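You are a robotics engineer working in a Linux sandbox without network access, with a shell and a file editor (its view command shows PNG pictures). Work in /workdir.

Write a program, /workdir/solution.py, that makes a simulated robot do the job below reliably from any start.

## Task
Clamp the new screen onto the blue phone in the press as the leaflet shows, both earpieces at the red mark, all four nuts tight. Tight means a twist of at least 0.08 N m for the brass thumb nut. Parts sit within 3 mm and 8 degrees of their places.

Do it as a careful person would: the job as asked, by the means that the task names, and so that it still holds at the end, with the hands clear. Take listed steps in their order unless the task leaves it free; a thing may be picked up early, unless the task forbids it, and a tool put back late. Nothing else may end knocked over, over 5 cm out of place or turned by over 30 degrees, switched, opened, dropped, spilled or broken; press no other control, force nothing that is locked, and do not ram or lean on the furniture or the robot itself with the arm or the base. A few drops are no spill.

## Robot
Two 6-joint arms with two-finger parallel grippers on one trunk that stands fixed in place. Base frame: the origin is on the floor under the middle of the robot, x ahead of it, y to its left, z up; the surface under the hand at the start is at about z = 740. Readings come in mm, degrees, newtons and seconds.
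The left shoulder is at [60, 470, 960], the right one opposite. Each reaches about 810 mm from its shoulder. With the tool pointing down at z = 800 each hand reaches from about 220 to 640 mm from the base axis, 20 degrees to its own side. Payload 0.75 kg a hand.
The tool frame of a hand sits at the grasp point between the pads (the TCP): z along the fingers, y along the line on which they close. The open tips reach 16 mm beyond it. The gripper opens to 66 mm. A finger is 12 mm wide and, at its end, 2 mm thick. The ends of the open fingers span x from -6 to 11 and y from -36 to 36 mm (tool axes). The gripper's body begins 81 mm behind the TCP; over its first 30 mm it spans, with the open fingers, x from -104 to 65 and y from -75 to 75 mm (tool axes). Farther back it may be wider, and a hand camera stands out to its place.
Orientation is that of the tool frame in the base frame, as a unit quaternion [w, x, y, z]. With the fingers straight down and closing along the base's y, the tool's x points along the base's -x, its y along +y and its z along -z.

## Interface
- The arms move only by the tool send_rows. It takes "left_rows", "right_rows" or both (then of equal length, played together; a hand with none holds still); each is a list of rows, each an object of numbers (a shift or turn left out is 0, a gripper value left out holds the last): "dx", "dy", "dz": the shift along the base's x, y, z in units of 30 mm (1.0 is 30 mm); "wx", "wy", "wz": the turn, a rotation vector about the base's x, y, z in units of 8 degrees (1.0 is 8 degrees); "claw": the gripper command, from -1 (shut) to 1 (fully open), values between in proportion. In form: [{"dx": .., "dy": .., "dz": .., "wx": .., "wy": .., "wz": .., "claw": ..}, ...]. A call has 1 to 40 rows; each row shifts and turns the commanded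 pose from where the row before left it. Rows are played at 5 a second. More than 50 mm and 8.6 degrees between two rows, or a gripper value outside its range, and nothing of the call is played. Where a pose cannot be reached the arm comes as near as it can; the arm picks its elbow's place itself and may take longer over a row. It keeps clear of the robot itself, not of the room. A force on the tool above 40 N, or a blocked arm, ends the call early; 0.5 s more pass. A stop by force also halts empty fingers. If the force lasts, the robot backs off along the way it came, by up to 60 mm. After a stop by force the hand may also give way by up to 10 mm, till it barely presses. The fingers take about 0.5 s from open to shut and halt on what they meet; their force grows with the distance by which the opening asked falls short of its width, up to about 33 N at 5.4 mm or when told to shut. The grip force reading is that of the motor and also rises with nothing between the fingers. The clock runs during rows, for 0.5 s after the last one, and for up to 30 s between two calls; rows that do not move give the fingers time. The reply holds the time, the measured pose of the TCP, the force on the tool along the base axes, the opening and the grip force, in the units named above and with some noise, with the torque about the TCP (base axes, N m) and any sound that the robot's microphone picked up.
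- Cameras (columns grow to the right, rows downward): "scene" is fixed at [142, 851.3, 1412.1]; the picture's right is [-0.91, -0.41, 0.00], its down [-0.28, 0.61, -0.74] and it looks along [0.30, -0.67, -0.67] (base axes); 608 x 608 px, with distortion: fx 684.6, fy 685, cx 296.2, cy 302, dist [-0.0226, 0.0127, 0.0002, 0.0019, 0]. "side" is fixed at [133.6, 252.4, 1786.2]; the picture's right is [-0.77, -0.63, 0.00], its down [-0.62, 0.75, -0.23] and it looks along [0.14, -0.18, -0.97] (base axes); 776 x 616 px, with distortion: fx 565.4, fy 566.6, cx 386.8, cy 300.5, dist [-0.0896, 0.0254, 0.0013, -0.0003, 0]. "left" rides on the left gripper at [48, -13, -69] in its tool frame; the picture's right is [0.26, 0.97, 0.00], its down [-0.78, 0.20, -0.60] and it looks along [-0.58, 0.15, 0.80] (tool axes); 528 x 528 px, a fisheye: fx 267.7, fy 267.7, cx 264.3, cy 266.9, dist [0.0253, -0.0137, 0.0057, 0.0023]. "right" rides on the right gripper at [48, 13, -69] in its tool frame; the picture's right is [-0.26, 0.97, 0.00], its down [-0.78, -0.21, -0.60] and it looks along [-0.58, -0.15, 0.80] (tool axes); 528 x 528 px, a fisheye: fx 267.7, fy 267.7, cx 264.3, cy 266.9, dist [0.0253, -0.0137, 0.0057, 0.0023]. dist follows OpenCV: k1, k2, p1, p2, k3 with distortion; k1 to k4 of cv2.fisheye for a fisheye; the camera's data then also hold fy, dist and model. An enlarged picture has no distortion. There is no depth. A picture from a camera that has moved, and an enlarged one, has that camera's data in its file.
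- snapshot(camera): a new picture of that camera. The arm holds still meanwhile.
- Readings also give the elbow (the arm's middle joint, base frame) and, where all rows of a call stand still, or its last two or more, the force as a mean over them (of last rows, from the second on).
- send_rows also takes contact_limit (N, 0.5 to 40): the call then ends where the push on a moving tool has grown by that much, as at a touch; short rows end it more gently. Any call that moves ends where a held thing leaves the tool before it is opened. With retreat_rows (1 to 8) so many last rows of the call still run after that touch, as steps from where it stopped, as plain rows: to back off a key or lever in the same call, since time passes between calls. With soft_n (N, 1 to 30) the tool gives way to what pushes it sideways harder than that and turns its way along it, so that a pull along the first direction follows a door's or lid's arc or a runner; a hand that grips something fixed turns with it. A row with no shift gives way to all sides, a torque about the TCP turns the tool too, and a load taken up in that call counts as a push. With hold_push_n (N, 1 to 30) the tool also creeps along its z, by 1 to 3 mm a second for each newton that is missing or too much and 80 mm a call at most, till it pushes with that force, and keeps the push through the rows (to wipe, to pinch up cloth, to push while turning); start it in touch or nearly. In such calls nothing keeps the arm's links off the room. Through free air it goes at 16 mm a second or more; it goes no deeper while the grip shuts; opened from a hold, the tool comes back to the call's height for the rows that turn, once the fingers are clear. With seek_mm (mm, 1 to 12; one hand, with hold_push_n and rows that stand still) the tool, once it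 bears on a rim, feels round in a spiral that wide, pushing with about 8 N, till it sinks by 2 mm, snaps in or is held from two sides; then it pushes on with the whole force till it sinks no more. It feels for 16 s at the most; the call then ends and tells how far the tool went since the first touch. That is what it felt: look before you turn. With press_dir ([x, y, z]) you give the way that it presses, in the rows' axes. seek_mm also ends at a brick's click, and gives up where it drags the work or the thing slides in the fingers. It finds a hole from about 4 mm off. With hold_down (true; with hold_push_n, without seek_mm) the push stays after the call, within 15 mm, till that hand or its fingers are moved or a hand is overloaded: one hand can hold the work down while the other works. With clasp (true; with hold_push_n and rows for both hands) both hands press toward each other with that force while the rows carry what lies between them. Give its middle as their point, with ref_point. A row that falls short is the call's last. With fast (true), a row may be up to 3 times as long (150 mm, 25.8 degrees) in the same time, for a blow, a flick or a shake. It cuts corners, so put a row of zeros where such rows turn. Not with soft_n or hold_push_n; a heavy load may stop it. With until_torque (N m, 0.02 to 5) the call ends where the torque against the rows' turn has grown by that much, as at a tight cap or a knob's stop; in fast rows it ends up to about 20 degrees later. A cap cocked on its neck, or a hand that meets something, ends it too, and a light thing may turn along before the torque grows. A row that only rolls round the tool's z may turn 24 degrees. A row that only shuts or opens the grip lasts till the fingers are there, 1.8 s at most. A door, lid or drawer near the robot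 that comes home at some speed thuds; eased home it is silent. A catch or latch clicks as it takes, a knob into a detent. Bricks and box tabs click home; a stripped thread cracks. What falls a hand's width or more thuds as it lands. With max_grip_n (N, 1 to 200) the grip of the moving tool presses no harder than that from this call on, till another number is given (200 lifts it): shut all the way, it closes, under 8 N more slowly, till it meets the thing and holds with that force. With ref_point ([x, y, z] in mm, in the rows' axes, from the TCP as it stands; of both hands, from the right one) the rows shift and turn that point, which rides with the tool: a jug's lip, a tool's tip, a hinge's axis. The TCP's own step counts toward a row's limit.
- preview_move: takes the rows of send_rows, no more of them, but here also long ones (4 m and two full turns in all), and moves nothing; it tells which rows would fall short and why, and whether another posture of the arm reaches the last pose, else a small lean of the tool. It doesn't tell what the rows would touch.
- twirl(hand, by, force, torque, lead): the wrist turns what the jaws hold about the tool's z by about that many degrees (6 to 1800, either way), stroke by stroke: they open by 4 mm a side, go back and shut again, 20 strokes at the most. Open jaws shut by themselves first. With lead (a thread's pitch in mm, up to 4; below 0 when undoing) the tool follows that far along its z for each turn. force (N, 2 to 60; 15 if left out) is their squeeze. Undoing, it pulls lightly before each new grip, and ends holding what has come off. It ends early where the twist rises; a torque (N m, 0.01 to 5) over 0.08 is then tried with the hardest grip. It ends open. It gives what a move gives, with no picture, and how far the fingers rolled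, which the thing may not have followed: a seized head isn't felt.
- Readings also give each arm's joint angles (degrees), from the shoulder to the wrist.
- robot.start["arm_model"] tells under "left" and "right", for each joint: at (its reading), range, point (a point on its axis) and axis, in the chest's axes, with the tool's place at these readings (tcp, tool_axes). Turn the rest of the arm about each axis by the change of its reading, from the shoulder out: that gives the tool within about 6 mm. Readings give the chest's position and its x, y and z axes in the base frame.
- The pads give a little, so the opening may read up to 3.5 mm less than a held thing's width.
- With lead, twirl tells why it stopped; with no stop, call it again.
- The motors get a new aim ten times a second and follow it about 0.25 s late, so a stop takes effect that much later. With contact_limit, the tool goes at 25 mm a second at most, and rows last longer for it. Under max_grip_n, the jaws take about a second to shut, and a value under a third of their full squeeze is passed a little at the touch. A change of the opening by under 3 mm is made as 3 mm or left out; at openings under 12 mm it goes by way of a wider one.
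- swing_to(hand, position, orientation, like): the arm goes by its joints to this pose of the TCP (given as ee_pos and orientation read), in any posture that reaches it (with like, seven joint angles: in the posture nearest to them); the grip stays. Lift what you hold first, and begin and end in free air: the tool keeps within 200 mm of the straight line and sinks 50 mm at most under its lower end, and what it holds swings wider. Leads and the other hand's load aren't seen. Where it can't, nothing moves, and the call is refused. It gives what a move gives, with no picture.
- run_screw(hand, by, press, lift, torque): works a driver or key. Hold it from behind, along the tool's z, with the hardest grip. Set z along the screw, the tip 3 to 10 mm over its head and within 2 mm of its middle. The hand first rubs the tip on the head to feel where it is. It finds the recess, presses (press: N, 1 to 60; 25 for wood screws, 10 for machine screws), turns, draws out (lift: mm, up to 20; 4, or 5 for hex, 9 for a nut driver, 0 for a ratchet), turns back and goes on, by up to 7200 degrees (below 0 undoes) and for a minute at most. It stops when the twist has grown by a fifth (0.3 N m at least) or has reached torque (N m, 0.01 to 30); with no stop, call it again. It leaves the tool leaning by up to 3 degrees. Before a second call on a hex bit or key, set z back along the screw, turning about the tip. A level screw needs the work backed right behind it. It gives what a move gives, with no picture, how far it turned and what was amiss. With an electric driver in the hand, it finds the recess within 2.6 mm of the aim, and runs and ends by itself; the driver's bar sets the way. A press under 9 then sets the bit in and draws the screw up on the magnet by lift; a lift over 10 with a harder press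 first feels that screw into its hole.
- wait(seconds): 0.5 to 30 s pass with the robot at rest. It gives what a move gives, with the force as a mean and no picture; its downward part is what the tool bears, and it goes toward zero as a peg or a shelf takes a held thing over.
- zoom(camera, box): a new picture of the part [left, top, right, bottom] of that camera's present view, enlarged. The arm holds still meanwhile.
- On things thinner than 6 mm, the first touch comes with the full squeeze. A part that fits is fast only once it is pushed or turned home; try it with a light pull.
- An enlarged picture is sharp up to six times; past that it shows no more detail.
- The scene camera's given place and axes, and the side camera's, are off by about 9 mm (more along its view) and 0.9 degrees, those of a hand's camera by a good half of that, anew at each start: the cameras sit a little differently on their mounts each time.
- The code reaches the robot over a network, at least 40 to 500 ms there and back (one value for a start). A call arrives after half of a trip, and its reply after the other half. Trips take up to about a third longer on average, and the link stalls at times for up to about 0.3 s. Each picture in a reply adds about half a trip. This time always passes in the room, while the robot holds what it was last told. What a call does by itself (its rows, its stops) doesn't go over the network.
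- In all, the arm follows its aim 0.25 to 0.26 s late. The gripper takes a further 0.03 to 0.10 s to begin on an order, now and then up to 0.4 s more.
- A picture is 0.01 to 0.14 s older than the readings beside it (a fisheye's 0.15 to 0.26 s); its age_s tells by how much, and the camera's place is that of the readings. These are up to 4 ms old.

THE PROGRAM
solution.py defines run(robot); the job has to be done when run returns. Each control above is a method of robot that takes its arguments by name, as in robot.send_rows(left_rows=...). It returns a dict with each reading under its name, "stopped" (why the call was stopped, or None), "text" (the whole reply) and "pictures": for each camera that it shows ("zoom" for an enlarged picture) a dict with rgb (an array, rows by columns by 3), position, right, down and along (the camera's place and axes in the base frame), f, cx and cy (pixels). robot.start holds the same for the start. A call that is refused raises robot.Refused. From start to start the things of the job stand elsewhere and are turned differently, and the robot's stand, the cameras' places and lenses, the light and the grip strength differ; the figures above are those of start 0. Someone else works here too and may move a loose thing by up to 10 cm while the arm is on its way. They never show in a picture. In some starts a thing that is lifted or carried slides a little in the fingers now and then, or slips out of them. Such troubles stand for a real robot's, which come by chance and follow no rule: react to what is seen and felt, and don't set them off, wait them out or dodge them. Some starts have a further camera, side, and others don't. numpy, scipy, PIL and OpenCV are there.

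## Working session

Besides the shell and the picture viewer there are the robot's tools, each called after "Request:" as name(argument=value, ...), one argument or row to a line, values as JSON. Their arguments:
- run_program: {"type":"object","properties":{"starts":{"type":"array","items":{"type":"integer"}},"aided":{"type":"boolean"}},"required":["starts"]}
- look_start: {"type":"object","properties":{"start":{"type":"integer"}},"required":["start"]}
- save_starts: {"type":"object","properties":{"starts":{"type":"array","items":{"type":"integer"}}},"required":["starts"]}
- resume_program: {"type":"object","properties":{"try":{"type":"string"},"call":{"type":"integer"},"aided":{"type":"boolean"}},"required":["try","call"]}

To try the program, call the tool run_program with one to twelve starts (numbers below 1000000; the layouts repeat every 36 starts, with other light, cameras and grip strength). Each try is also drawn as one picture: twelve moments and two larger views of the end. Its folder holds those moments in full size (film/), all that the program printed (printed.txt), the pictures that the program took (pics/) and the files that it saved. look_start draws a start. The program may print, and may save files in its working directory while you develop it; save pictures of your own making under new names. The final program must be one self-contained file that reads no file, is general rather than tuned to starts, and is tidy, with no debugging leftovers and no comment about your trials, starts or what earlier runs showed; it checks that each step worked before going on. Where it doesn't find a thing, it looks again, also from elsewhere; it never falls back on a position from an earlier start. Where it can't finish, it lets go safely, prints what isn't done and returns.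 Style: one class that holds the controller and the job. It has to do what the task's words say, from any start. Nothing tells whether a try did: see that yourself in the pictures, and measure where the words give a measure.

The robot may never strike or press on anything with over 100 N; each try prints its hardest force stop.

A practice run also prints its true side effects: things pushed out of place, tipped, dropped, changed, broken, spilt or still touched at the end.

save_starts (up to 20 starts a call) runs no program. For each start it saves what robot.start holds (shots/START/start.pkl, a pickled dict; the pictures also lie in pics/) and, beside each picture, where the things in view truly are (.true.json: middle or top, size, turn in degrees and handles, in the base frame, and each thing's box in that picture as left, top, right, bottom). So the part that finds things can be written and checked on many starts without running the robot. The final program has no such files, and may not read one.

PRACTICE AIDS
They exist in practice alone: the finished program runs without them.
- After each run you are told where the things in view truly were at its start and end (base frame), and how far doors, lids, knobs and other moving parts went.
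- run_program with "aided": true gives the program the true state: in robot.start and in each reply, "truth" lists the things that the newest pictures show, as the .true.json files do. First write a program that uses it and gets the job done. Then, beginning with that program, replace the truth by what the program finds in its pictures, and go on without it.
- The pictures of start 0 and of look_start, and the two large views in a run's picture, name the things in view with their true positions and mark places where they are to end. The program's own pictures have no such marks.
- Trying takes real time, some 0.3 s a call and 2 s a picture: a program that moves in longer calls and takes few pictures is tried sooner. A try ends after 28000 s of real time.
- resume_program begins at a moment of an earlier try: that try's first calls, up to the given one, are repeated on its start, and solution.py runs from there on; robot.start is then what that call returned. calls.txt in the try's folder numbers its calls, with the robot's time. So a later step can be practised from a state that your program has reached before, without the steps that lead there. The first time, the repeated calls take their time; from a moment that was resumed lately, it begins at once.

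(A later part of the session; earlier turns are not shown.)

Request:
run_program(
  starts=[384,385,386,387,388,389,390,391,392,393,394,395],
)

```text
start 384: the program ran to its end; ended at 2012 s after 1198 calls; force stops 0; side effects: press nut1 on the floor; picture: runs/070_start384/film.png
truly, at the start (base frame, mm): screen press middle [517.0, -12.0, 772.0], turned -92.0 degrees; orange corner stop middle [329.0, 47.0, 752.0], turned -104.0 degrees; orange corner stop middle [378.0, 163.0, 752.0], turned -9.0 degrees; orange corner stop middle [327.0, -6.0, 752.0], turned -172.0 degrees; orange corner stop middle [358.0, 257.0, 752.0], turned 80.0 degrees; green rubber pad middle [599.0, 322.0, 754.0], turned -91.0 degrees; open blue phone middle [599.0, 236.0, 757.0], turned -91.0 degrees; white screen bezel middle [598.0, 150.0, 754.0], turned -91.0 degrees; new phone screen middle [617.0, -171.0, 754.0], turned -101.0 degrees; yellow rubber pad middle [601.0, -256.0, 756.0], turned -101.0 degrees; pressure plate middle [584.0, -340.0, 758.0], turned -101.0 degrees; red clamp bar middle [384.0, -138.0, 745.0], turned -8.0 degrees; red clamp bar middle [423.0, -320.0, 745.0], turned 163.0 degrees; brass thumb nut middle [390.0, 15.0, 747.0], turned 16.0 degrees; brass thumb nut middle [379.0, -85.0, 747.0], turned -54.0 degrees; brass thumb nut middle [332.0, -239.0, 747.0], turned 47.0 degrees
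truly, at the end (base frame, mm): 
the thumb nut is not where it was; looking again
the left arm was stopped: stopped in row 8 (left hand): the held thing left the tool; the commanded pose is now the measured one; looking again
the thumb nut is not to be found; looking again
Stopped because the thumb nut is not to be found. Not done: fitting the thumb nuts, tightening the nuts, putting the press back.

start 385: the program ran to its end; ended at 2520 s after 1487 calls; force stops 2, the hardest at 40 N; side effects: none; picture: runs/070_start385/film.png
truly, at the start (base frame, mm): screen press middle [530.0, 41.0, 772.0], turned -97.0 degrees; orange corner stop middle [352.0, 269.0, 752.0], turned 57.0 degrees; orange corner stop middle [362.0, 141.0, 752.0], turned 9.0 degrees; orange corner stop middle [330.0, 370.0, 752.0], turned -70.0 degrees; orange corner stop middle [678.0, 383.0, 752.0], turned 113.0 degrees; green rubber pad middle [548.0, 357.0, 754.0], turned -88.0 degrees; open blue phone middle [551.0, 272.0, 757.0], turned -88.0 degrees; white screen bezel middle [553.0, 186.0, 754.0], turned -88.0 degrees; new phone screen middle [584.0, -130.0, 754.0], turned -82.0 degrees; yellow rubber pad middle [596.0, -215.0, 756.0], turned -82.0 degrees; pressure plate middle [608.0, -300.0, 758.0], turned -82.0 degrees; red clamp bar middle [339.0, -82.0, 745.0], turned -102.0 degrees; red clamp bar middle [425.0, -324.0, 745.0], turned 72.0 degrees; brass thumb nut middle [473.0, -83.0, 747.0], turned 155.0 degrees; brass thumb nut middle [398.0, -48.0, 747.0], turned -110.0 degrees; brass thumb nut middle [399.0, -128.0, 747.0], turned -15.0 degrees
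truly, at the end (base frame, mm): screen press middle [537.0, 55.0, 772.0], turned -98.0 degrees; orange corner stop middle [479.0, 94.0, 766.0], turned 82.0 degrees; orange corner stop middle [470.0, 33.0, 766.0], turned 172.0 degrees; orange corner stop middle [604.0, 77.0, 766.0], turned -8.0 degrees; orange corner stop middle [596.0, 16.0, 766.0], turned -98.0 degrees; green rubber pad middle [537.0, 55.0, 755.0], turned 83.0 degrees; open blue phone middle [537.0, 55.0, 761.0], turned -98.0 degrees; white screen bezel middle [538.0, 54.0, 765.0], turned 82.0 degrees; new phone screen middle [537.0, 55.0, 767.0], turned -98.0 degrees; yellow rubber pad middle [538.0, 55.0, 771.0], turned -98.0 degrees; pressure plate middle [536.0, 55.0, 779.0], turned -97.0 degrees; red clamp bar middle [567.0, 51.0, 789.0], turned -98.0 degrees; red clamp bar middle [508.0, 59.0, 789.0], turned 82.0 degrees; brass thumb nut middle [573.0, 94.0, 803.0], turned 148.0 degrees; brass thumb nut middle [561.0, 7.0, 803.0], turned -148.0 degrees; brass thumb nut middle [502.0, 15.0, 803.0], turned -37.0 degrees
the clamp bar is not where it was; looking again
the left arm was stopped: stopped in row 2 (left hand): the force on the tool passed its limit at 40 N (the readings are from after the stop); the commanded pose is now the measured one; looking again
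the left arm was stopped: stopped in row 3 (left hand): the force on the tool passed its limit at 40 N (the readings are from after the stop); the commanded pose is now the measured one; looking again
The screen is clamped onto the phone, and all four nuts are tight.

start 386: the program ran to its end; ended at 2719 s after 1543 calls; force stops 0; side effects: none; picture: runs/070_start386/film.png
truly, at the start (base frame, mm): screen press middle [554.0, -12.0, 772.0], turned -90.0 degrees; orange corner stop middle [432.0, -150.0, 752.0], turned 162.0 degrees; orange corner stop middle [398.0, 59.0, 752.0], turned 100.0 degrees; orange corner stop middle [452.0, 312.0, 752.0], turned 174.0 degrees; orange corner stop middle [371.0, 197.0, 752.0], turned 133.0 degrees; green rubber pad middle [586.0, 311.0, 754.0], turned -76.0 degrees; open blue phone middle [607.0, 228.0, 757.0], turned -76.0 degrees; white screen bezel middle [628.0, 145.0, 754.0], turned -76.0 degrees; new phone screen middle [626.0, -148.0, 754.0], turned -90.0 degrees; yellow rubber pad middle [625.0, -234.0, 756.0], turned -90.0 degrees; pressure plate middle [624.0, -320.0, 758.0], turned -90.0 degrees; red clamp bar middle [324.0, -151.0, 745.0], turned -91.0 degrees; red clamp bar middle [489.0, -244.0, 745.0], turned 88.0 degrees; brass thumb nut middle [419.0, -20.0, 747.0], turned -98.0 degrees; brass thumb nut middle [424.0, -87.0, 747.0], turned -166.0 degrees; brass thumb nut middle [332.0, -251.0, 747.0], turned -59.0 degrees
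truly, at the end (base frame, mm): screen press middle [533.0, -11.0, 772.0], turned -85.0 degrees; orange corner stop middle [472.0, -47.0, 766.0], turned -175.0 degrees; orange corner stop middle [593.0, 24.0, 766.0], turned 5.0 degrees; orange corner stop middle [467.0, 14.0, 766.0], turned 94.0 degrees; orange corner stop middle [598.0, -37.0, 766.0], turned -87.0 degrees; green rubber pad middle [533.0, -11.0, 755.0], turned 95.0 degrees; open blue phone middle [532.0, -11.0, 761.0], turned -86.0 degrees; white screen bezel middle [533.0, -11.0, 765.0], turned -85.0 degrees; new phone screen middle [533.0, -11.0, 767.0], turned -85.0 degrees; yellow rubber pad middle [534.0, -11.0, 772.0], turned -85.0 degrees; pressure plate middle [533.0, -11.0, 779.0], turned -85.0 degrees; red clamp bar middle [503.0, -14.0, 789.0], turned -85.0 degrees; red clamp bar middle [563.0, -9.0, 790.0], turned 95.0 degrees; brass thumb nut middle [506.0, -57.0, 803.0], turned -108.0 degrees; brass thumb nut middle [566.0, -53.0, 803.0], turned -166.0 degrees; brass thumb nut middle [499.0, 30.0, 803.0], turned -48.0 degrees
the left arm was stopped: stopped in row 5 (left hand): the held thing left the tool; the commanded pose is now the measured one; looking again
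the right arm was stopped: stopped in row 14 (right hand): the held thing left the tool; the commanded pose is now the measured one; looking again
the right arm was stopped: stopped in row 8 (right hand): the held thing left the tool; the commanded pose is now the measured one; looking again
the right arm was stopped: stopped in row 6 (right hand): the held thing left the tool; the commanded pose is now the measured one; looking again
the right arm was stopped: stopped in row 4 (right hand): the held thing left the tool; the commanded pose is now the measured one; looking again
The screen is clamped onto the phone, and all four nuts are tight.

start 387: the program ran to its end; ended at 1994 s after 1290 calls; force stops 0; side effects: none; picture: runs/070_start387/film.png
truly, at the start (base frame, mm): screen press middle [462.0, 98.0, 772.0], turned -91.0 degrees; orange corner stop middle [316.0, -92.0, 752.0], turned 12.0 degrees; orange corner stop middle [589.0, 146.0, 752.0], turned -58.0 degrees; orange corner stop middle [339.0, 343.0, 752.0], turned -122.0 degrees; orange corner stop middle [351.0, 455.0, 752.0], turned 120.0 degrees; green rubber pad middle [473.0, 414.0, 754.0], turned -89.0 degrees; open blue phone middle [473.0, 328.0, 757.0], turned -89.0 degrees; white screen bezel middle [474.0, 242.0, 754.0], turned -89.0 degrees; new phone screen middle [511.0, -66.0, 754.0], turned -90.0 degrees; yellow rubber pad middle [512.0, -152.0, 756.0], turned -90.0 degrees; pressure plate middle [512.0, -238.0, 758.0], turned -90.0 degrees; red clamp bar middle [285.0, 38.0, 745.0], turned 75.0 degrees; red clamp bar middle [320.0, -283.0, 745.0], turned -73.0 degrees; brass thumb nut middle [353.0, -2.0, 747.0], turned -20.0 degrees; brass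 thumb nut middle [293.0, -161.0, 747.0], turned -48.0 degrees; brass thumb nut middle [404.0, -142.0, 747.0], turned -13.0 degrees
truly, at the end (base frame, mm): screen press middle [438.0, 84.0, 772.0], turned -78.0 degrees; orange corner stop middle [370.0, 101.0, 766.0], turned 101.0 degrees; orange corner stop middle [506.0, 67.0, 766.0], turned -78.0 degrees; orange corner stop middle [494.0, 127.0, 766.0], turned 12.0 degrees; orange corner stop middle [383.0, 41.0, 766.0], turned -168.0 degrees; green rubber pad middle [439.0, 84.0, 755.0], turned -78.0 degrees; open blue phone middle [438.0, 84.0, 761.0], turned -78.0 degrees; white screen bezel middle [439.0, 85.0, 765.0], turned -78.0 degrees; new phone screen middle [438.0, 84.0, 767.0], turned -78.0 degrees; yellow rubber pad middle [438.0, 83.0, 772.0], turned -78.0 degrees; pressure plate middle [438.0, 83.0, 779.0], turned 102.0 degrees; red clamp bar middle [467.0, 90.0, 790.0], turned -78.0 degrees; red clamp bar middle [408.0, 78.0, 789.0], turned 102.0 degrees; brass thumb nut middle [418.0, 35.0, 803.0], turned -5.0 degrees; brass thumb nut middle [400.0, 121.0, 803.0], turned -44.0 degrees; brass thumb nut middle [459.0, 133.0, 803.0], turned -26.0 degrees
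the corner stop is not where it was; looking again
The screen is clamped onto the phone, and all four nuts are tight.

start 388: the program ran to its end; ended at 2311 s after 1556 calls; force stops 2, the hardest at 40 N; side effects: none; picture: runs/070_start388/film.png
truly, at the start (base frame, mm): screen press middle [549.0, 140.0, 772.0], turned -90.0 degrees; orange corner stop middle [312.0, 110.0, 752.0], turned -58.0 degrees; orange corner stop middle [430.0, 295.0, 752.0], turned -112.0 degrees; orange corner stop middle [358.0, 308.0, 752.0], turned 169.0 degrees; orange corner stop middle [422.0, 372.0, 752.0], turned -59.0 degrees; green rubber pad middle [563.0, 481.0, 754.0], turned -82.0 degrees; open blue phone middle [576.0, 396.0, 757.0], turned -82.0 degrees; white screen bezel middle [588.0, 311.0, 754.0], turned -82.0 degrees; new phone screen middle [628.0, -16.0, 754.0], turned -104.0 degrees; yellow rubber pad middle [607.0, -99.0, 756.0], turned -104.0 degrees; pressure plate middle [587.0, -183.0, 758.0], turned -104.0 degrees; red clamp bar middle [381.0, 159.0, 745.0], turned -76.0 degrees; red clamp bar middle [360.0, -126.0, 745.0], turned 178.0 degrees; brass thumb nut middle [454.0, -17.0, 747.0], turned 178.0 degrees; brass thumb nut middle [399.0, 42.0, 747.0], turned -172.0 degrees; brass thumb nut middle [412.0, -74.0, 747.0], turned 30.0 degrees
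truly, at the end (base frame, mm): screen press middle [523.0, 157.0, 772.0], turned -95.0 degrees; orange corner stop middle [589.0, 182.0, 766.0], turned -4.0 degrees; orange corner stop middle [583.0, 121.0, 766.0], turned -95.0 degrees; orange corner stop middle [463.0, 193.0, 766.0], turned 86.0 degrees; orange corner stop middle [458.0, 132.0, 766.0], turned 174.0 degrees; green rubber pad middle [523.0, 157.0, 755.0], turned -95.0 degrees; open blue phone middle [523.0, 157.0, 761.0], turned -96.0 degrees; white screen bezel middle [523.0, 157.0, 765.0], turned -95.0 degrees; new phone screen middle [523.0, 157.0, 767.0], turned -96.0 degrees; yellow rubber pad middle [523.0, 157.0, 772.0], turned -96.0 degrees; pressure plate middle [523.0, 156.0, 780.0], turned 85.0 degrees; red clamp bar middle [554.0, 154.0, 790.0], turned -95.0 degrees; red clamp bar middle [493.0, 160.0, 789.0], turned -95.0 degrees; brass thumb nut middle [557.0, 198.0, 803.0], turned 175.0 degrees; brass thumb nut middle [549.0, 111.0, 803.0], turned 175.0 degrees; brass thumb nut middle [489.0, 116.0, 803.0], turned 25.0 degrees
the left arm was stopped: stopped in row 3 (left hand): the held thing left the tool; the commanded pose is now the measured one; looking again
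the left arm was stopped: stopped in row 3 (left hand): the held thing left the tool; the commanded pose is now the measured one; looking again
the fingers have missed the thumb nut; looking again
the left arm was stopped: stopped in row 2 (left hand): the force on the tool passed its limit at 40 N (the readings are from after the stop); the commanded pose is now the measured one; looking again
the left arm was stopped: stopped in row 2 (left hand): the force on the tool passed its limit at 40 N (the readings are from after the stop); the commanded pose is now the measured one; looking again
The screen is clamped onto the phone, and all four nuts are tight.

start 389: the program ran to its end; ended at 2765 s after 1608 calls; force stops 0; side effects: none; picture: runs/070_start389/film.png
truly, at the start (base frame, mm): screen press middle [528.0, 104.0, 772.0], turned -96.0 degrees; orange corner stop middle [410.0, 226.0, 752.0], turned -63.0 degrees; orange corner stop middle [447.0, 433.0, 752.0], turned 116.0 degrees; orange corner stop middle [346.0, 460.0, 752.0], turned -39.0 degrees; orange corner stop middle [420.0, 282.0, 752.0], turned 170.0 degrees; green rubber pad middle [577.0, 424.0, 754.0], turned -85.0 degrees; open blue phone middle [585.0, 339.0, 757.0], turned -85.0 degrees; white screen bezel middle [593.0, 253.0, 754.0], turned -85.0 degrees; new phone screen middle [627.0, -63.0, 754.0], turned -96.0 degrees; yellow rubber pad middle [618.0, -149.0, 756.0], turned -96.0 degrees; pressure plate middle [609.0, -234.0, 758.0], turned -96.0 degrees; red clamp bar middle [374.0, 128.0, 745.0], turned -112.0 degrees; red clamp bar middle [399.0, -256.0, 745.0], turned -177.0 degrees; brass thumb nut middle [468.0, -98.0, 747.0], turned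 89.0 degrees; brass thumb nut middle [342.0, -132.0, 747.0], turned 50.0 degrees; brass thumb nut middle [405.0, -52.0, 747.0], turned 146.0 degrees
truly, at the end (base frame, mm): screen press middle [506.0, 109.0, 772.0], turned -93.0 degrees; orange corner stop middle [444.0, 143.0, 766.0], turned 88.0 degrees; orange corner stop middle [441.0, 82.0, 766.0], turned 177.0 degrees; orange corner stop middle [567.0, 76.0, 766.0], turned -92.0 degrees; orange corner stop middle [571.0, 137.0, 766.0], turned -3.0 degrees; green rubber pad middle [506.0, 109.0, 755.0], turned -93.0 degrees; open blue phone middle [506.0, 109.0, 761.0], turned -93.0 degrees; white screen bezel middle [506.0, 109.0, 765.0], turned 87.0 degrees; new phone screen middle [506.0, 109.0, 767.0], turned -93.0 degrees; yellow rubber pad middle [506.0, 110.0, 772.0], turned -92.0 degrees; pressure plate middle [505.0, 109.0, 780.0], turned -93.0 degrees; red clamp bar middle [476.0, 111.0, 790.0], turned -93.0 degrees; red clamp bar middle [536.0, 108.0, 789.0], turned 87.0 degrees; brass thumb nut middle [538.0, 152.0, 803.0], turned 85.0 degrees; brass thumb nut middle [478.0, 155.0, 803.0], turned 55.0 degrees; brass thumb nut middle [474.0, 67.0, 803.0], turned 130.0 degrees
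the right arm was stopped: stopped in row 3 (right hand): the held thing left the tool; the commanded pose is now the measured one; looking again
the right arm was stopped: stopped in row 9 (right hand): the held thing left the tool; the commanded pose is now the measured one; looking again
The screen is clamped onto the phone, and all four nuts are tight.

start 390: the program ran to its end; ended at 2239 s after 1374 calls; force stops 0; side effects: none; picture: runs/070_start390/film.png
truly, at the start (base frame, mm): screen press middle [464.0, 50.0, 772.0], turned -90.0 degrees; orange corner stop middle [287.0, 123.0, 752.0], turned 53.0 degrees; orange corner stop middle [345.0, 200.0, 752.0], turned -91.0 degrees; orange corner stop middle [336.0, -44.0, 752.0], turned -118.0 degrees; orange corner stop middle [300.0, 63.0, 752.0], turned -6.0 degrees; green rubber pad middle [583.0, 388.0, 754.0], turned -98.0 degrees; open blue phone middle [570.0, 303.0, 757.0], turned -98.0 degrees; white screen bezel middle [558.0, 218.0, 754.0], turned -98.0 degrees; new phone screen middle [573.0, -113.0, 754.0], turned -93.0 degrees; yellow rubber pad middle [568.0, -199.0, 756.0], turned -93.0 degrees; pressure plate middle [563.0, -285.0, 758.0], turned -93.0 degrees; red clamp bar middle [360.0, -316.0, 745.0], turned 166.0 degrees; red clamp bar middle [308.0, -146.0, 745.0], turned 78.0 degrees; brass thumb nut middle [425.0, -67.0, 747.0], turned -62.0 degrees; brass thumb nut middle [392.0, -156.0, 747.0], turned 19.0 degrees; brass thumb nut middle [415.0, -202.0, 747.0], turned -113.0 degrees
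truly, at the end (base frame, mm): screen press middle [460.0, 58.0, 772.0], turned -91.0 degrees; orange corner stop middle [396.0, 29.0, 766.0], turned 179.0 degrees; orange corner stop middle [523.0, 88.0, 766.0], turned -2.0 degrees; orange corner stop middle [522.0, 27.0, 766.0], turned -89.0 degrees; orange corner stop middle [397.0, 90.0, 766.0], turned 89.0 degrees; green rubber pad middle [460.0, 58.0, 755.0], turned 89.0 degrees; open blue phone middle [460.0, 58.0, 761.0], turned -91.0 degrees; white screen bezel middle [460.0, 59.0, 765.0], turned 90.0 degrees; new phone screen middle [459.0, 58.0, 767.0], turned -91.0 degrees; yellow rubber pad middle [460.0, 59.0, 771.0], turned -92.0 degrees; pressure plate middle [460.0, 58.0, 779.0], turned -91.0 degrees; red clamp bar middle [429.0, 59.0, 789.0], turned -91.0 degrees; red clamp bar middle [490.0, 57.0, 789.0], turned -91.0 degrees; brass thumb nut middle [489.0, 14.0, 803.0], turned -69.0 degrees; brass thumb nut middle [431.0, 103.0, 803.0], turned -9.0 degrees; brass thumb nut middle [491.0, 102.0, 803.0], turned -118.0 degrees
the corner stop is not where it was; looking again
the right arm was stopped: stopped in row 5 (right hand): the held thing left the tool; the commanded pose is now the measured one; looking again
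The screen is clamped onto the phone, and all four nuts are tight.

start 391: the program ran to its end; ended at 2700 s after 1812 calls; force stops 0; side effects: none; picture: runs/070_start391/film.png
truly, at the start (base frame, mm): screen press middle [417.0, 43.0, 772.0], turned 86.0 degrees; orange corner stop middle [569.0, 0.0, 752.0], turned 16.0 degrees; orange corner stop middle [306.0, 238.0, 752.0], turned -3.0 degrees; orange corner stop middle [628.0, 120.0, 752.0], turned -33.0 degrees; orange corner stop middle [344.0, 324.0, 752.0], turned 126.0 degrees; green rubber pad middle [491.0, 383.0, 754.0], turned -85.0 degrees; open blue phone middle [498.0, 297.0, 757.0], turned -85.0 degrees; white screen bezel middle [506.0, 212.0, 754.0], turned -85.0 degrees; new phone screen middle [558.0, -94.0, 754.0], turned -91.0 degrees; yellow rubber pad middle [557.0, -180.0, 756.0], turned -91.0 degrees; pressure plate middle [555.0, -266.0, 758.0], turned -91.0 degrees; red clamp bar middle [327.0, -115.0, 745.0], turned -99.0 degrees; red clamp bar middle [349.0, -316.0, 745.0], turned 55.0 degrees; brass thumb nut middle [285.0, 48.0, 747.0], turned -143.0 degrees; brass thumb nut middle [435.0, -148.0, 747.0], turned -59.0 degrees; brass thumb nut middle [402.0, -86.0, 747.0], turned 172.0 degrees
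truly, at the end (base frame, mm): screen press middle [393.0, 22.0, 772.0], turned 95.0 degrees; orange corner stop middle [327.0, 46.0, 766.0], turned 95.0 degrees; orange corner stop middle [333.0, -14.0, 766.0], turned -175.0 degrees; orange corner stop middle [458.0, -3.0, 766.0], turned -84.0 degrees; orange corner stop middle [453.0, 58.0, 766.0], turned 6.0 degrees; green rubber pad middle [393.0, 22.0, 755.0], turned 95.0 degrees; open blue phone middle [393.0, 22.0, 761.0], turned 95.0 degrees; white screen bezel middle [393.0, 22.0, 765.0], turned -85.0 degrees; new phone screen middle [392.0, 21.0, 767.0], turned 95.0 degrees; yellow rubber pad middle [392.0, 22.0, 772.0], turned -84.0 degrees; pressure plate middle [392.0, 21.0, 779.0], turned 95.0 degrees; red clamp bar middle [363.0, 19.0, 789.0], turned 95.0 degrees; red clamp bar middle [423.0, 25.0, 789.0], turned -85.0 degrees; brass thumb nut middle [359.0, 63.0, 803.0], turned 25.0 degrees; brass thumb nut middle [367.0, -25.0, 803.0], turned 129.0 degrees; brass thumb nut middle [427.0, -19.0, 803.0], turned -9.0 degrees
The screen is clamped onto the phone, and all four nuts are tight.

start 392: the program ran to its end; ended at 2516 s after 1443 calls; force stops 0; side effects: none; picture: runs/070_start392/film.png
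truly, at the start (base frame, mm): screen press middle [472.0, 158.0, 772.0], turned -93.0 degrees; orange corner stop middle [347.0, 282.0, 752.0], turned -169.0 degrees; orange corner stop middle [339.0, 418.0, 752.0], turned -8.0 degrees; orange corner stop middle [622.0, 197.0, 752.0], turned 46.0 degrees; orange corner stop middle [345.0, 177.0, 752.0], turned -113.0 degrees; green rubber pad middle [533.0, 481.0, 754.0], turned -94.0 degrees; open blue phone middle [528.0, 396.0, 757.0], turned -94.0 degrees; white screen bezel middle [523.0, 310.0, 754.0], turned -94.0 degrees; new phone screen middle [565.0, -30.0, 754.0], turned -91.0 degrees; yellow rubber pad middle [564.0, -116.0, 756.0], turned -91.0 degrees; pressure plate middle [562.0, -202.0, 758.0], turned -91.0 degrees; red clamp bar middle [427.0, -59.0, 745.0], turned -79.0 degrees; red clamp bar middle [336.0, -113.0, 745.0], turned 84.0 degrees; brass thumb nut middle [351.0, -6.0, 747.0], turned 6.0 degrees; brass thumb nut middle [280.0, 10.0, 747.0], turned 137.0 degrees; brass thumb nut middle [380.0, -202.0, 747.0], turned -87.0 degrees
truly, at the end (base frame, mm): screen press middle [460.0, 144.0, 772.0], turned -93.0 degrees; orange corner stop middle [395.0, 117.0, 766.0], turned 176.0 degrees; orange corner stop middle [521.0, 111.0, 766.0], turned -94.0 degrees; orange corner stop middle [398.0, 178.0, 766.0], turned 86.0 degrees; orange corner stop middle [524.0, 172.0, 766.0], turned -3.0 degrees; green rubber pad middle [460.0, 144.0, 755.0], turned -92.0 degrees; open blue phone middle [460.0, 144.0, 761.0], turned -93.0 degrees; white screen bezel middle [460.0, 144.0, 765.0], turned 87.0 degrees; new phone screen middle [459.0, 145.0, 767.0], turned -93.0 degrees; yellow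 rubber pad middle [460.0, 144.0, 772.0], turned -93.0 degrees; pressure plate middle [460.0, 144.0, 779.0], turned -93.0 degrees; red clamp bar middle [490.0, 143.0, 789.0], turned -93.0 degrees; red clamp bar middle [429.0, 147.0, 789.0], turned -93.0 degrees; brass thumb nut middle [432.0, 190.0, 803.0], turned 1.0 degrees; brass thumb nut middle [487.0, 99.0, 803.0], turned 139.0 degrees; brass thumb nut middle [492.0, 187.0, 803.0], turned -103.0 degrees
the right arm was stopped: stopped in row 8 (right hand): the held thing left the tool; the commanded pose is now the measured one; looking again
The screen is clamped onto the phone, and all four nuts are tight.

start 393: the program ran to its end; ended at 2777 s after 1558 calls; force stops 0; side effects: none; picture: runs/070_start393/film.png
truly, at the start (base frame, mm): screen press middle [514.0, 150.0, 772.0], turned -90.0 degrees; orange corner stop middle [660.0, 232.0, 752.0], turned 8.0 degrees; orange corner stop middle [382.0, 423.0, 752.0], turned 42.0 degrees; orange corner stop middle [348.0, 319.0, 752.0], turned -130.0 degrees; orange corner stop middle [348.0, 488.0, 752.0], turned 123.0 degrees; green rubber pad middle [546.0, 490.0, 754.0], turned -85.0 degrees; open blue phone middle [553.0, 404.0, 757.0], turned -85.0 degrees; white screen bezel middle [561.0, 319.0, 754.0], turned -85.0 degrees; new phone screen middle [609.0, 1.0, 754.0], turned -87.0 degrees; yellow rubber pad middle [613.0, -85.0, 756.0], turned -87.0 degrees; pressure plate middle [617.0, -171.0, 758.0], turned -87.0 degrees; red clamp bar middle [366.0, 33.0, 745.0], turned 92.0 degrees; red clamp bar middle [366.0, -196.0, 745.0], turned -120.0 degrees; brass thumb nut middle [496.0, -10.0, 747.0], turned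 75.0 degrees; brass thumb nut middle [422.0, 1.0, 747.0], turned 35.0 degrees; brass thumb nut middle [407.0, -89.0, 747.0], turned 142.0 degrees
truly, at the end (base frame, mm): screen press middle [491.0, 154.0, 772.0], turned -77.0 degrees; orange corner stop middle [559.0, 139.0, 766.0], turned -76.0 degrees; orange corner stop middle [437.0, 109.0, 766.0], turned -166.0 degrees; orange corner stop middle [422.0, 169.0, 766.0], turned 103.0 degrees; orange corner stop middle [545.0, 198.0, 766.0], turned 14.0 degrees; green rubber pad middle [491.0, 153.0, 755.0], turned -77.0 degrees; open blue phone middle [491.0, 154.0, 761.0], turned -77.0 degrees; white screen bezel middle [491.0, 154.0, 765.0], turned -77.0 degrees; new phone screen middle [490.0, 153.0, 767.0], turned -77.0 degrees; yellow rubber pad middle [490.0, 154.0, 772.0], turned -77.0 degrees; pressure plate middle [490.0, 153.0, 779.0], turned -77.0 degrees; red clamp bar middle [462.0, 147.0, 789.0], turned 104.0 degrees; red clamp bar middle [521.0, 161.0, 790.0], turned 104.0 degrees; brass thumb nut middle [510.0, 204.0, 803.0], turned 80.0 degrees; brass thumb nut middle [472.0, 104.0, 803.0], turned 53.0 degrees; brass thumb nut middle [452.0, 190.0, 803.0], turned 145.0 degrees
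The screen is clamped onto the phone, and all four nuts are tight.

start 394: the program ran to its end; ended at 2136 s after 1388 calls; force stops 1, the hardest at 40 N; side effects: none; picture: runs/070_start394/film.png
truly, at the start (base frame, mm): screen press middle [503.0, 35.0, 772.0], turned -88.0 degrees; orange corner stop middle [349.0, 29.0, 752.0], turned 40.0 degrees; orange corner stop middle [278.0, 238.0, 752.0], turned 111.0 degrees; orange corner stop middle [293.0, 123.0, 752.0], turned 47.0 degrees; orange corner stop middle [315.0, 392.0, 752.0], turned 98.0 degrees; green rubber pad middle [442.0, 351.0, 754.0], turned -86.0 degrees; open blue phone middle [447.0, 265.0, 757.0], turned -86.0 degrees; white screen bezel middle [453.0, 179.0, 754.0], turned -86.0 degrees; new phone screen middle [556.0, -132.0, 754.0], turned -96.0 degrees; yellow rubber pad middle [547.0, -218.0, 756.0], turned -96.0 degrees; pressure plate middle [539.0, -303.0, 758.0], turned -96.0 degrees; red clamp bar middle [325.0, -105.0, 745.0], turned -87.0 degrees; red clamp bar middle [305.0, -332.0, 745.0], turned -95.0 degrees; brass thumb nut middle [385.0, -217.0, 747.0], turned 179.0 degrees; brass thumb nut middle [420.0, -88.0, 747.0], turned -98.0 degrees; brass thumb nut middle [379.0, -271.0, 747.0], turned 106.0 degrees
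truly, at the end (base frame, mm): screen press middle [488.0, 31.0, 772.0], turned -79.0 degrees; orange corner stop middle [556.0, 13.0, 766.0], turned -79.0 degrees; orange corner stop middle [420.0, 49.0, 766.0], turned 101.0 degrees; orange corner stop middle [544.0, 74.0, 766.0], turned 11.0 degrees; orange corner stop middle [432.0, -11.0, 766.0], turned -169.0 degrees; green rubber pad middle [487.0, 31.0, 755.0], turned 102.0 degrees; open blue phone middle [487.0, 30.0, 761.0], turned -79.0 degrees; white screen bezel middle [487.0, 31.0, 765.0], turned -78.0 degrees; new phone screen middle [488.0, 32.0, 767.0], turned -79.0 degrees; yellow rubber pad middle [488.0, 31.0, 772.0], turned 102.0 degrees; pressure plate middle [488.0, 30.0, 779.0], turned 101.0 degrees; red clamp bar middle [459.0, 25.0, 789.0], turned -79.0 degrees; red clamp bar middle [518.0, 37.0, 790.0], turned 101.0 degrees; brass thumb nut middle [467.0, -18.0, 803.0], turned -170.0 degrees; brass thumb nut middle [526.0, -6.0, 803.0], turned -104.0 degrees; brass thumb nut middle [508.0, 80.0, 803.0], turned 113.0 degrees
the left arm was stopped: stopped in row 3 (left hand): the force on the tool passed its limit at 40 N (the readings are from after the stop); the commanded pose is now the measured one; looking again
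The screen is clamped onto the phone, and all four nuts are tight.

start 395: the program ran to its end; ended at 1946 s after 1371 calls; force stops 1, the hardest at 40 N; side effects: none; picture: runs/070_start395/film.png
truly, at the start (base frame, mm): screen press middle [452.0, 39.0, 772.0], turned -86.0 degrees; orange corner stop middle [311.0, -5.0, 752.0], turned -162.0 degrees; orange corner stop middle [269.0, -104.0, 752.0], turned 33.0 degrees; orange corner stop middle [403.0, 357.0, 752.0], turned 21.0 degrees; orange corner stop middle [337.0, 297.0, 752.0], turned 60.0 degrees; green rubber pad middle [566.0, 373.0, 754.0], turned -91.0 degrees; open blue phone middle [564.0, 287.0, 757.0], turned -91.0 degrees; white screen bezel middle [562.0, 201.0, 754.0], turned -91.0 degrees; new phone screen middle [541.0, -133.0, 754.0], turned -89.0 degrees; yellow rubber pad middle [543.0, -219.0, 756.0], turned -89.0 degrees; pressure plate middle [544.0, -305.0, 758.0], turned -89.0 degrees; red clamp bar middle [414.0, 212.0, 745.0], turned -55.0 degrees; red clamp bar middle [336.0, -278.0, 745.0], turned -25.0 degrees; brass thumb nut middle [341.0, -128.0, 747.0], turned -20.0 degrees; brass thumb nut middle [408.0, -107.0, 747.0], turned -112.0 degrees; brass thumb nut middle [393.0, -177.0, 747.0], turned -49.0 degrees
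truly, at the end (base frame, mm): screen press middle [446.0, 35.0, 772.0], turned -88.0 degrees; orange corner stop middle [510.0, 6.0, 766.0], turned -87.0 degrees; orange corner stop middle [384.0, 2.0, 766.0], turned -178.0 degrees; orange corner stop middle [382.0, 64.0, 766.0], turned 92.0 degrees; orange corner stop middle [508.0, 68.0, 766.0], turned 1.0 degrees; green rubber pad middle [446.0, 35.0, 755.0], turned 92.0 degrees; open blue phone middle [445.0, 35.0, 761.0], turned -89.0 degrees; white screen bezel middle [445.0, 36.0, 765.0], turned 92.0 degrees; new phone screen middle [445.0, 34.0, 767.0], turned -88.0 degrees; yellow rubber pad middle [445.0, 35.0, 772.0], turned -88.0 degrees; pressure plate middle [446.0, 35.0, 779.0], turned -88.0 degrees; red clamp bar middle [415.0, 34.0, 789.0], turned -88.0 degrees; red clamp bar middle [476.0, 37.0, 789.0], turned -88.0 degrees; brass thumb nut middle [477.0, -8.0, 803.0], turned -43.0 degrees; brass thumb nut middle [474.0, 80.0, 803.0], turned -141.0 degrees; brass thumb nut middle [417.0, -10.0, 803.0], turned -41.0 degrees
the bezel has slipped; looking again
the right arm was stopped: stopped in row 2 (right hand): the held thing left the tool; the commanded pose is now the measured one; looking again
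the left arm was stopped: stopped in row 4 (left hand): the force on the tool passed its limit at 40 N (the readings are from after the stop); the commanded pose is now the measured one; looking again
The screen is clamped onto the phone, and all four nuts are tight.
```

```bash
cd /workdir; cut -c1-110 /tmp/mix070.txt | awk '{print $1,$2,$3,$4,$5,$6,$7,$8,$9,$10,$11,$12,$13,$14}' | grep -v " ok " ; wc -l /tmp/mix070.txt; ls runs/070_start385/film | tr '\n' ' '; python3 - <<'E'
import sys,glob,cv2,numpy as np
ims=[]
for n in range(385,396):
    f=sorted((f for f in glob.glob(f'/workdir/runs/070_start{n}/pics/*.png') if 'zoom' not in f),key=lambda f:int(f.split('/')[-1].split('_')[0]))[-1]
    im=cv2.imread(f);hsv=cv2.cvtColor(im,cv2.COLOR_BGR2HSV)
    m=((hsv[...,0]<6)|(hsv[...,0]>174))&(hsv[...,1]>130)&(hsv[...,2]>70);m[:,:150]=0;m[:,380:]=0;m[300:]=0
    y,x=[int(np.median(v)) for v in np.nonzero(m)];y=max(y,95)
    ims.append(cv2.putText(cv2.resize(im[y-95:y+95,x-95:x+95],(380,380),interpolation=cv2.INTER_CUBIC),str(n),(5,22),0,0.7,(0,255,255),2))
ims.append(np.zeros_like(ims[0]));cv2.imwrite('/tmp/b.png',np.vstack([np.hstack(ims[i:i+4]) for i in (0,4,8)]))
E
awk '$4=="zoom"||$4=="snapshot"{printf "%s ",$2}' runs/070_start384/calls.txt | tr ' ' '\n' | tail -90 | tr '\n' ' '
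```

```text
44 FAIL there is no way to get the thumb nut into the press
59 FAIL there is no way to get the corner stop into the press
63 FAIL there is no way to get the corner stop into the press
67 FAIL there is no way to get the corner stop into the press
41 /tmp/mix070.txt
00_0s.png 01_60s.png 02_133s.png 03_230s.png 04_371s.png 05_580s.png 06_886s.png 07_1092s.png 08_1343s.png 09_1670s.png 10_2057s.png 11_2520s.png 1526.8 1530.6 1534.4 1540.4 1544.7 1549.0 1553.1 1562.0 1566.2 1570.3 1574.4 1583.3 1588.7 1597.3 1601.1 1609.9 1614.0 1617.7 1621.3 1630.2 1634.2 1638.1 1642.1 1647.5 1650.7 1653.9 1662.9 1668.7 1672.6 1676.6 1680.4 1689.1 1692.9 1697.0 1700.9 1706.3 1715.2 1724.1 1733.1 1743.7 1748.5 1752.2 1756.0 1759.5 1763.3 1769.1 1773.0 1776.9 1781.0 1784.6 1792.8 1796.7 1800.3 1804.1 1810.2 1814.4 1818.5 1822.5 1831.5 1835.7 1839.8 1843.9 1852.8 1861.6 1869.8 1879.6 1888.4 1892.5 1896.3 1900.0 1908.9 1912.9 1917.0 1921.0 1926.5 1929.8 1933.0 1942.0 1947.9 1952.0 1955.9 1959.8 1968.6 1972.5 1976.5 1980.6 1986.0 1989.3 1998.3 2007.5 
```

View /tmp/b.png

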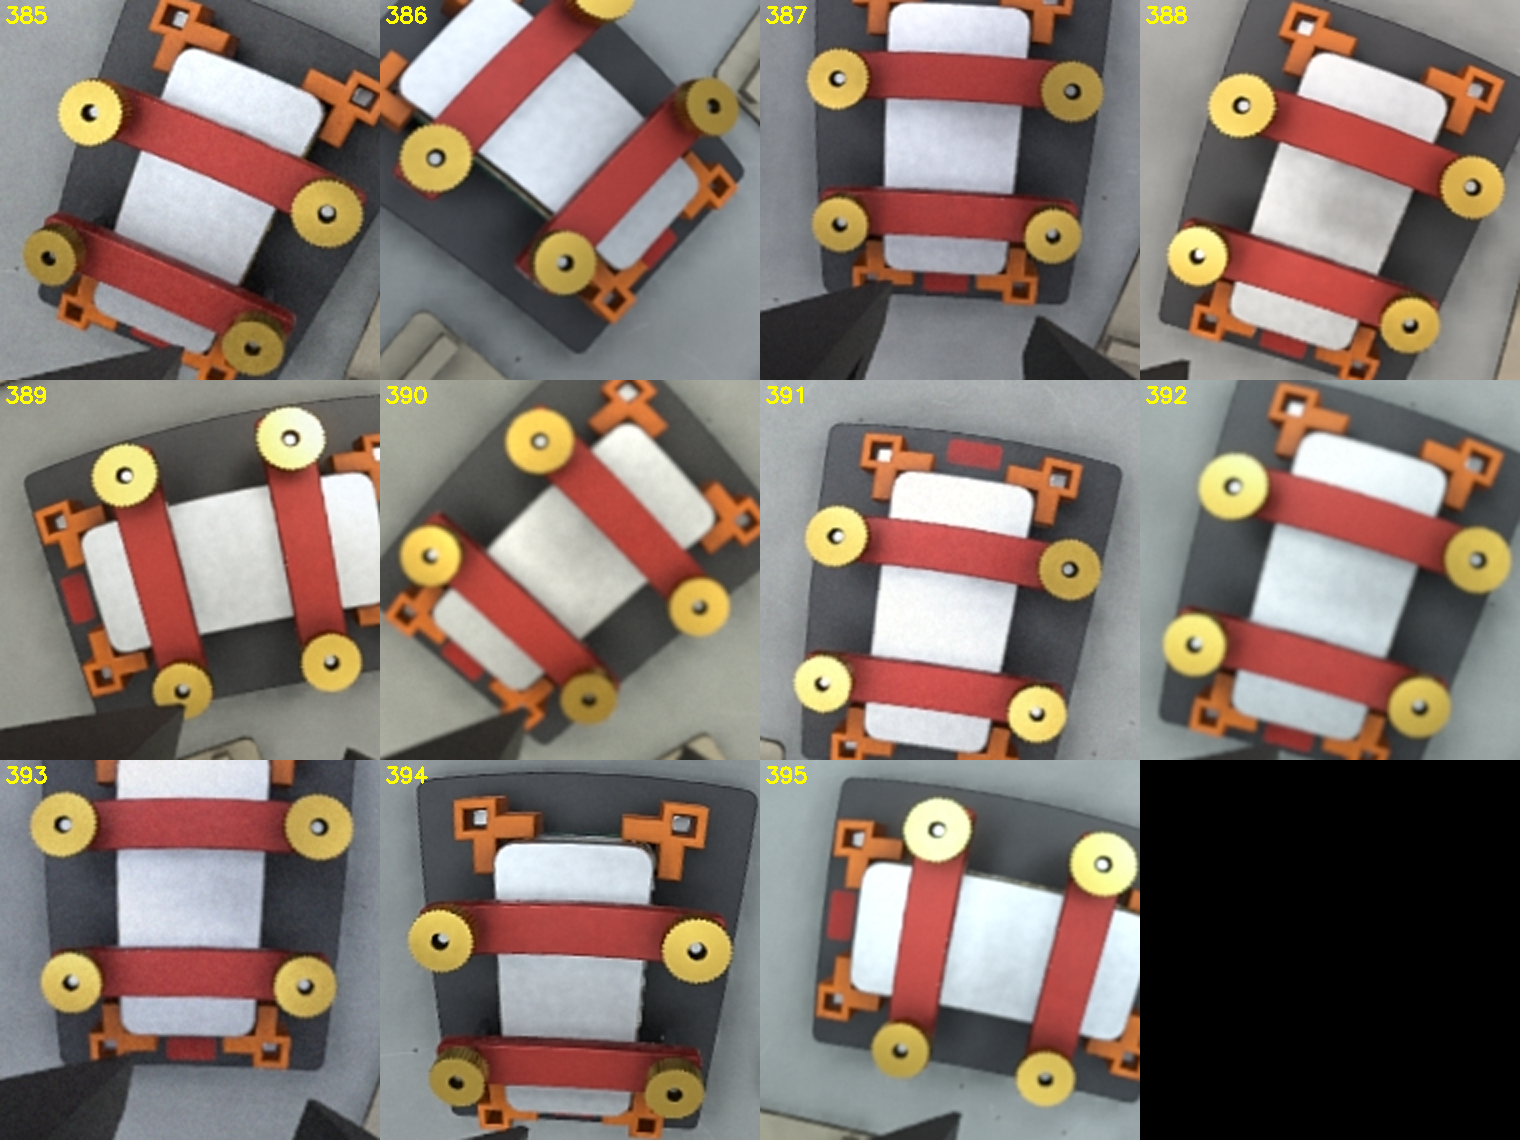

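```bash
cd /workdir; cmp solution.py fallback_070.py && echo same; wc -l solution.py; python3 -m py_compile solution.py && echo compiles; ls -dt */ | head -30
```

```text
same
1914 solution.py
compiles
__pycache__/
runs/
dev/
src_070/
src/
shots/
src_064/
src_063/
src_058/
src_056/
src_054/
src_055/
src_052/
src_051/
src_049/
pics/
start0/
```

```bash
cd /workdir; cat dev/pics.py; ls -dt tries/* 2>/dev/null | head -20; ls
```

```text
import sys,glob,cv2,numpy as np
run=f'/workdir/runs/{sys.argv[1]}';t0,t1=map(float,sys.argv[2:4]);step=int(sys.argv[4]) if len(sys.argv)>4 else 1
F=[];P=iter(sorted((f for f in glob.glob(run+'/pics/*.png') if '/000_' not in f),key=lambda f:int(f.split('/')[-1].split('_')[0])))
for l in open(run+'/calls.txt'):
    w=l.split()
    if len(w)>3 and w[3] in('zoom','snapshot'):
        f=next(P)
        if t0<=float(w[1])<=t1: F.append((f,w[1]))
F=F[::-1][::step][::-1];n=len(F);cols=min(n,3) if n<=6 else 4 if n<=12 else 6;size=min(528,1500//cols)
ims=[cv2.putText(cv2.resize(cv2.imread(f),(size,size),interpolation=cv2.INTER_AREA),t,(5,20),0,0.6,(0,255,255),2) for f,t in F]
while len(ims)%cols: ims.append(np.zeros_like(ims[0]))
cv2.imwrite('/tmp/a.png',np.vstack([np.hstack(ims[i:i+cols]) for i in range(0,len(ims),cols)]))
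__pycache__
dev
fallback_058.py
fallback_064.py
fallback_070.py
pics
runs
shots
solution.py
src
src_049
src_051
src_052
src_054
src_055
src_056
src_058
src_063
src_064
src_070
start0
```

```bash
cd /workdir; ls -dt runs/* | head -14; d=$(ls -d runs/*384* | tail -1); echo $d; ls $d; cat $d/printed.txt | tail -30; grep -n "held thing" $d/calls.txt | head; wc -l $d/calls.txt
```

```text
runs/070_start391
runs/070_start389
runs/070_start386
runs/070_start393
runs/070_start385
runs/070_start392
runs/070_start390
runs/070_start395
runs/070_start388
runs/070_start394
runs/070_start387
runs/070_start384
runs/049_start13
runs/063_start205
runs/070_start384
calls.txt
film
film.png
pics
printed.txt
solution.py
the thumb nut is not where it was; looking again
the left arm was stopped: stopped in row 8 (left hand): the held thing left the tool; the commanded pose is now the measured one; looking again
the thumb nut is not to be found; looking again
Stopped because the thumb nut is not to be found. Not done: fitting the thumb nuts, tightening the nuts, putting the press back.
1198 runs/070_start384/calls.txt
```

```bash
cd /workdir; d=runs/070_start384; tail -150 $d/calls.txt | cut -c1-230
```

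```text
1049 1778.7 s swing_to
1050 1780.9 s send_rows
1051 1781.0 s zoom
1052 1782.8 s swing_to
1053 1784.5 s send_rows
1054 1784.6 s zoom
1055 1786.4 s swing_to
1056 1792.8 s send_rows
1057 1792.8 s snapshot
1058 1794.2 s swing_to
1059 1796.6 s send_rows
1060 1796.7 s zoom
1061 1798.4 s swing_to
1062 1800.2 s send_rows
1063 1800.3 s zoom
1064 1802.3 s swing_to
1065 1804.0 s send_rows
1066 1804.1 s zoom
1067 1806.1 s swing_to
1068 1810.1 s send_rows
1069 1810.2 s snapshot
1070 1811.5 s swing_to
1071 1814.3 s send_rows
1072 1814.4 s snapshot
1073 1815.8 s swing_to
1074 1818.4 s send_rows
1075 1818.5 s snapshot
1076 1819.7 s swing_to
1077 1822.5 s send_rows
1078 1822.5 s snapshot
1079 1823.9 s swing_to
1080 1827.1 s send_rows
1081 1827.8 s swing_to
1082 1831.4 s send_rows
1083 1831.5 s snapshot
1084 1832.8 s swing_to
1085 1835.6 s send_rows
1086 1835.7 s snapshot
1087 1836.9 s swing_to
1088 1839.7 s send_rows
1089 1839.8 s snapshot
1090 1841.0 s swing_to
1091 1843.8 s send_rows
1092 1843.9 s snapshot
1093 1845.3 s swing_to
1094 1848.1 s send_rows
1095 1848.8 s swing_to
1096 1852.8 s send_rows
1097 1852.8 s zoom
1098 1854.1 s swing_to
1099 1857.8 s send_rows
1100 1858.5 s swing_to
1101 1861.5 s send_rows
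1102 1861.6 s zoom
1103 1862.6 s swing_to
1104 1865.2 s send_rows
1105 1865.9 s swing_to
1106 1869.7 s send_rows
1107 1869.8 s zoom
1108 1871.7 s swing_to
1109 1875.0 s send_rows
1110 1875.8 s swing_to
1111 1879.6 s send_rows
1112 1879.6 s zoom
1113 1880.7 s swing_to
1114 1884.0 s send_rows
1115 1884.8 s swing_to
1116 1888.4 s send_rows
1117 1888.4 s snapshot
1118 1889.9 s swing_to
1119 1892.4 s send_rows
1120 1892.5 s snapshot
1121 1893.7 s swing_to
1122 1896.2 s send_rows
1123 1896.3 s snapshot
1124 1897.6 s swing_to
1125 1899.9 s send_rows
1126 1900.0 s snapshot
1127 1901.3 s swing_to
1128 1904.5 s send_rows
1129 1905.3 s swing_to
1130 1908.8 s send_rows
1131 1908.9 s snapshot
1132 1910.3 s swing_to
1133 1912.9 s send_rows
1134 1912.9 s snapshot
1135 1914.2 s swing_to
1136 1916.9 s send_rows
1137 1917.0 s snapshot
1138 1918.2 s swing_to
1139 1921.0 s send_rows
1140 1921.0 s snapshot
1141 1922.5 s swing_to
1142 1926.4 s send_rows
1143 1926.5 s zoom
1144 1927.5 s swing_to
1145 1929.7 s send_rows
1146 1929.8 s zoom
1147 1930.8 s swing_to
1148 1933.0 s send_rows
1149 1933.0 s zoom
1150 1934.1 s swing_to
1151 1937.4 s send_rows
1152 1938.2 s swing_to
1153 1942.0 s send_rows
1154 1942.0 s zoom
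1155 1943.1 s swing_to
1156 1947.8 s send_rows
1157 1947.9 s snapshot
1158 1949.3 s swing_to
1159 1951.9 s send_rows
1160 1952.0 s snapshot
1161 1953.2 s swing_to
1162 1955.8 s send_rows
1163 1955.9 s snapshot
1164 1957.2 s swing_to
1165 1959.8 s send_rows
1166 1959.8 s snapshot
1167 1961.2 s swing_to
1168 1964.4 s send_rows
1169 1965.2 s swing_to
1170 1968.5 s send_rows
1171 1968.6 s snapshot
1172 1969.8 s swing_to
1173 1972.4 s send_rows
1174 1972.5 s snapshot
1175 1973.7 s swing_to
1176 1976.5 s send_rows
1177 1976.5 s snapshot
1178 1977.7 s swing_to
1179 1980.5 s send_rows
1180 1980.6 s snapshot
1181 1982.0 s swing_to
1182 1985.9 s send_rows
1183 1986.0 s zoom
1184 1987.1 s swing_to
1185 1989.2 s send_rows
1186 1989.3 s zoom
1187 1990.3 s swing_to
1188 1993.5 s send_rows
1189 1994.3 s swing_to
1190 1998.3 s send_rows
1191 1998.3 s zoom
1192 1999.3 s swing_to
1193 2002.9 s send_rows
1194 2003.7 s swing_to
1195 2007.5 s send_rows
1196 2007.5 s zoom
1197 2008.6 s swing_to
1198 2012.0 s send_rows
```

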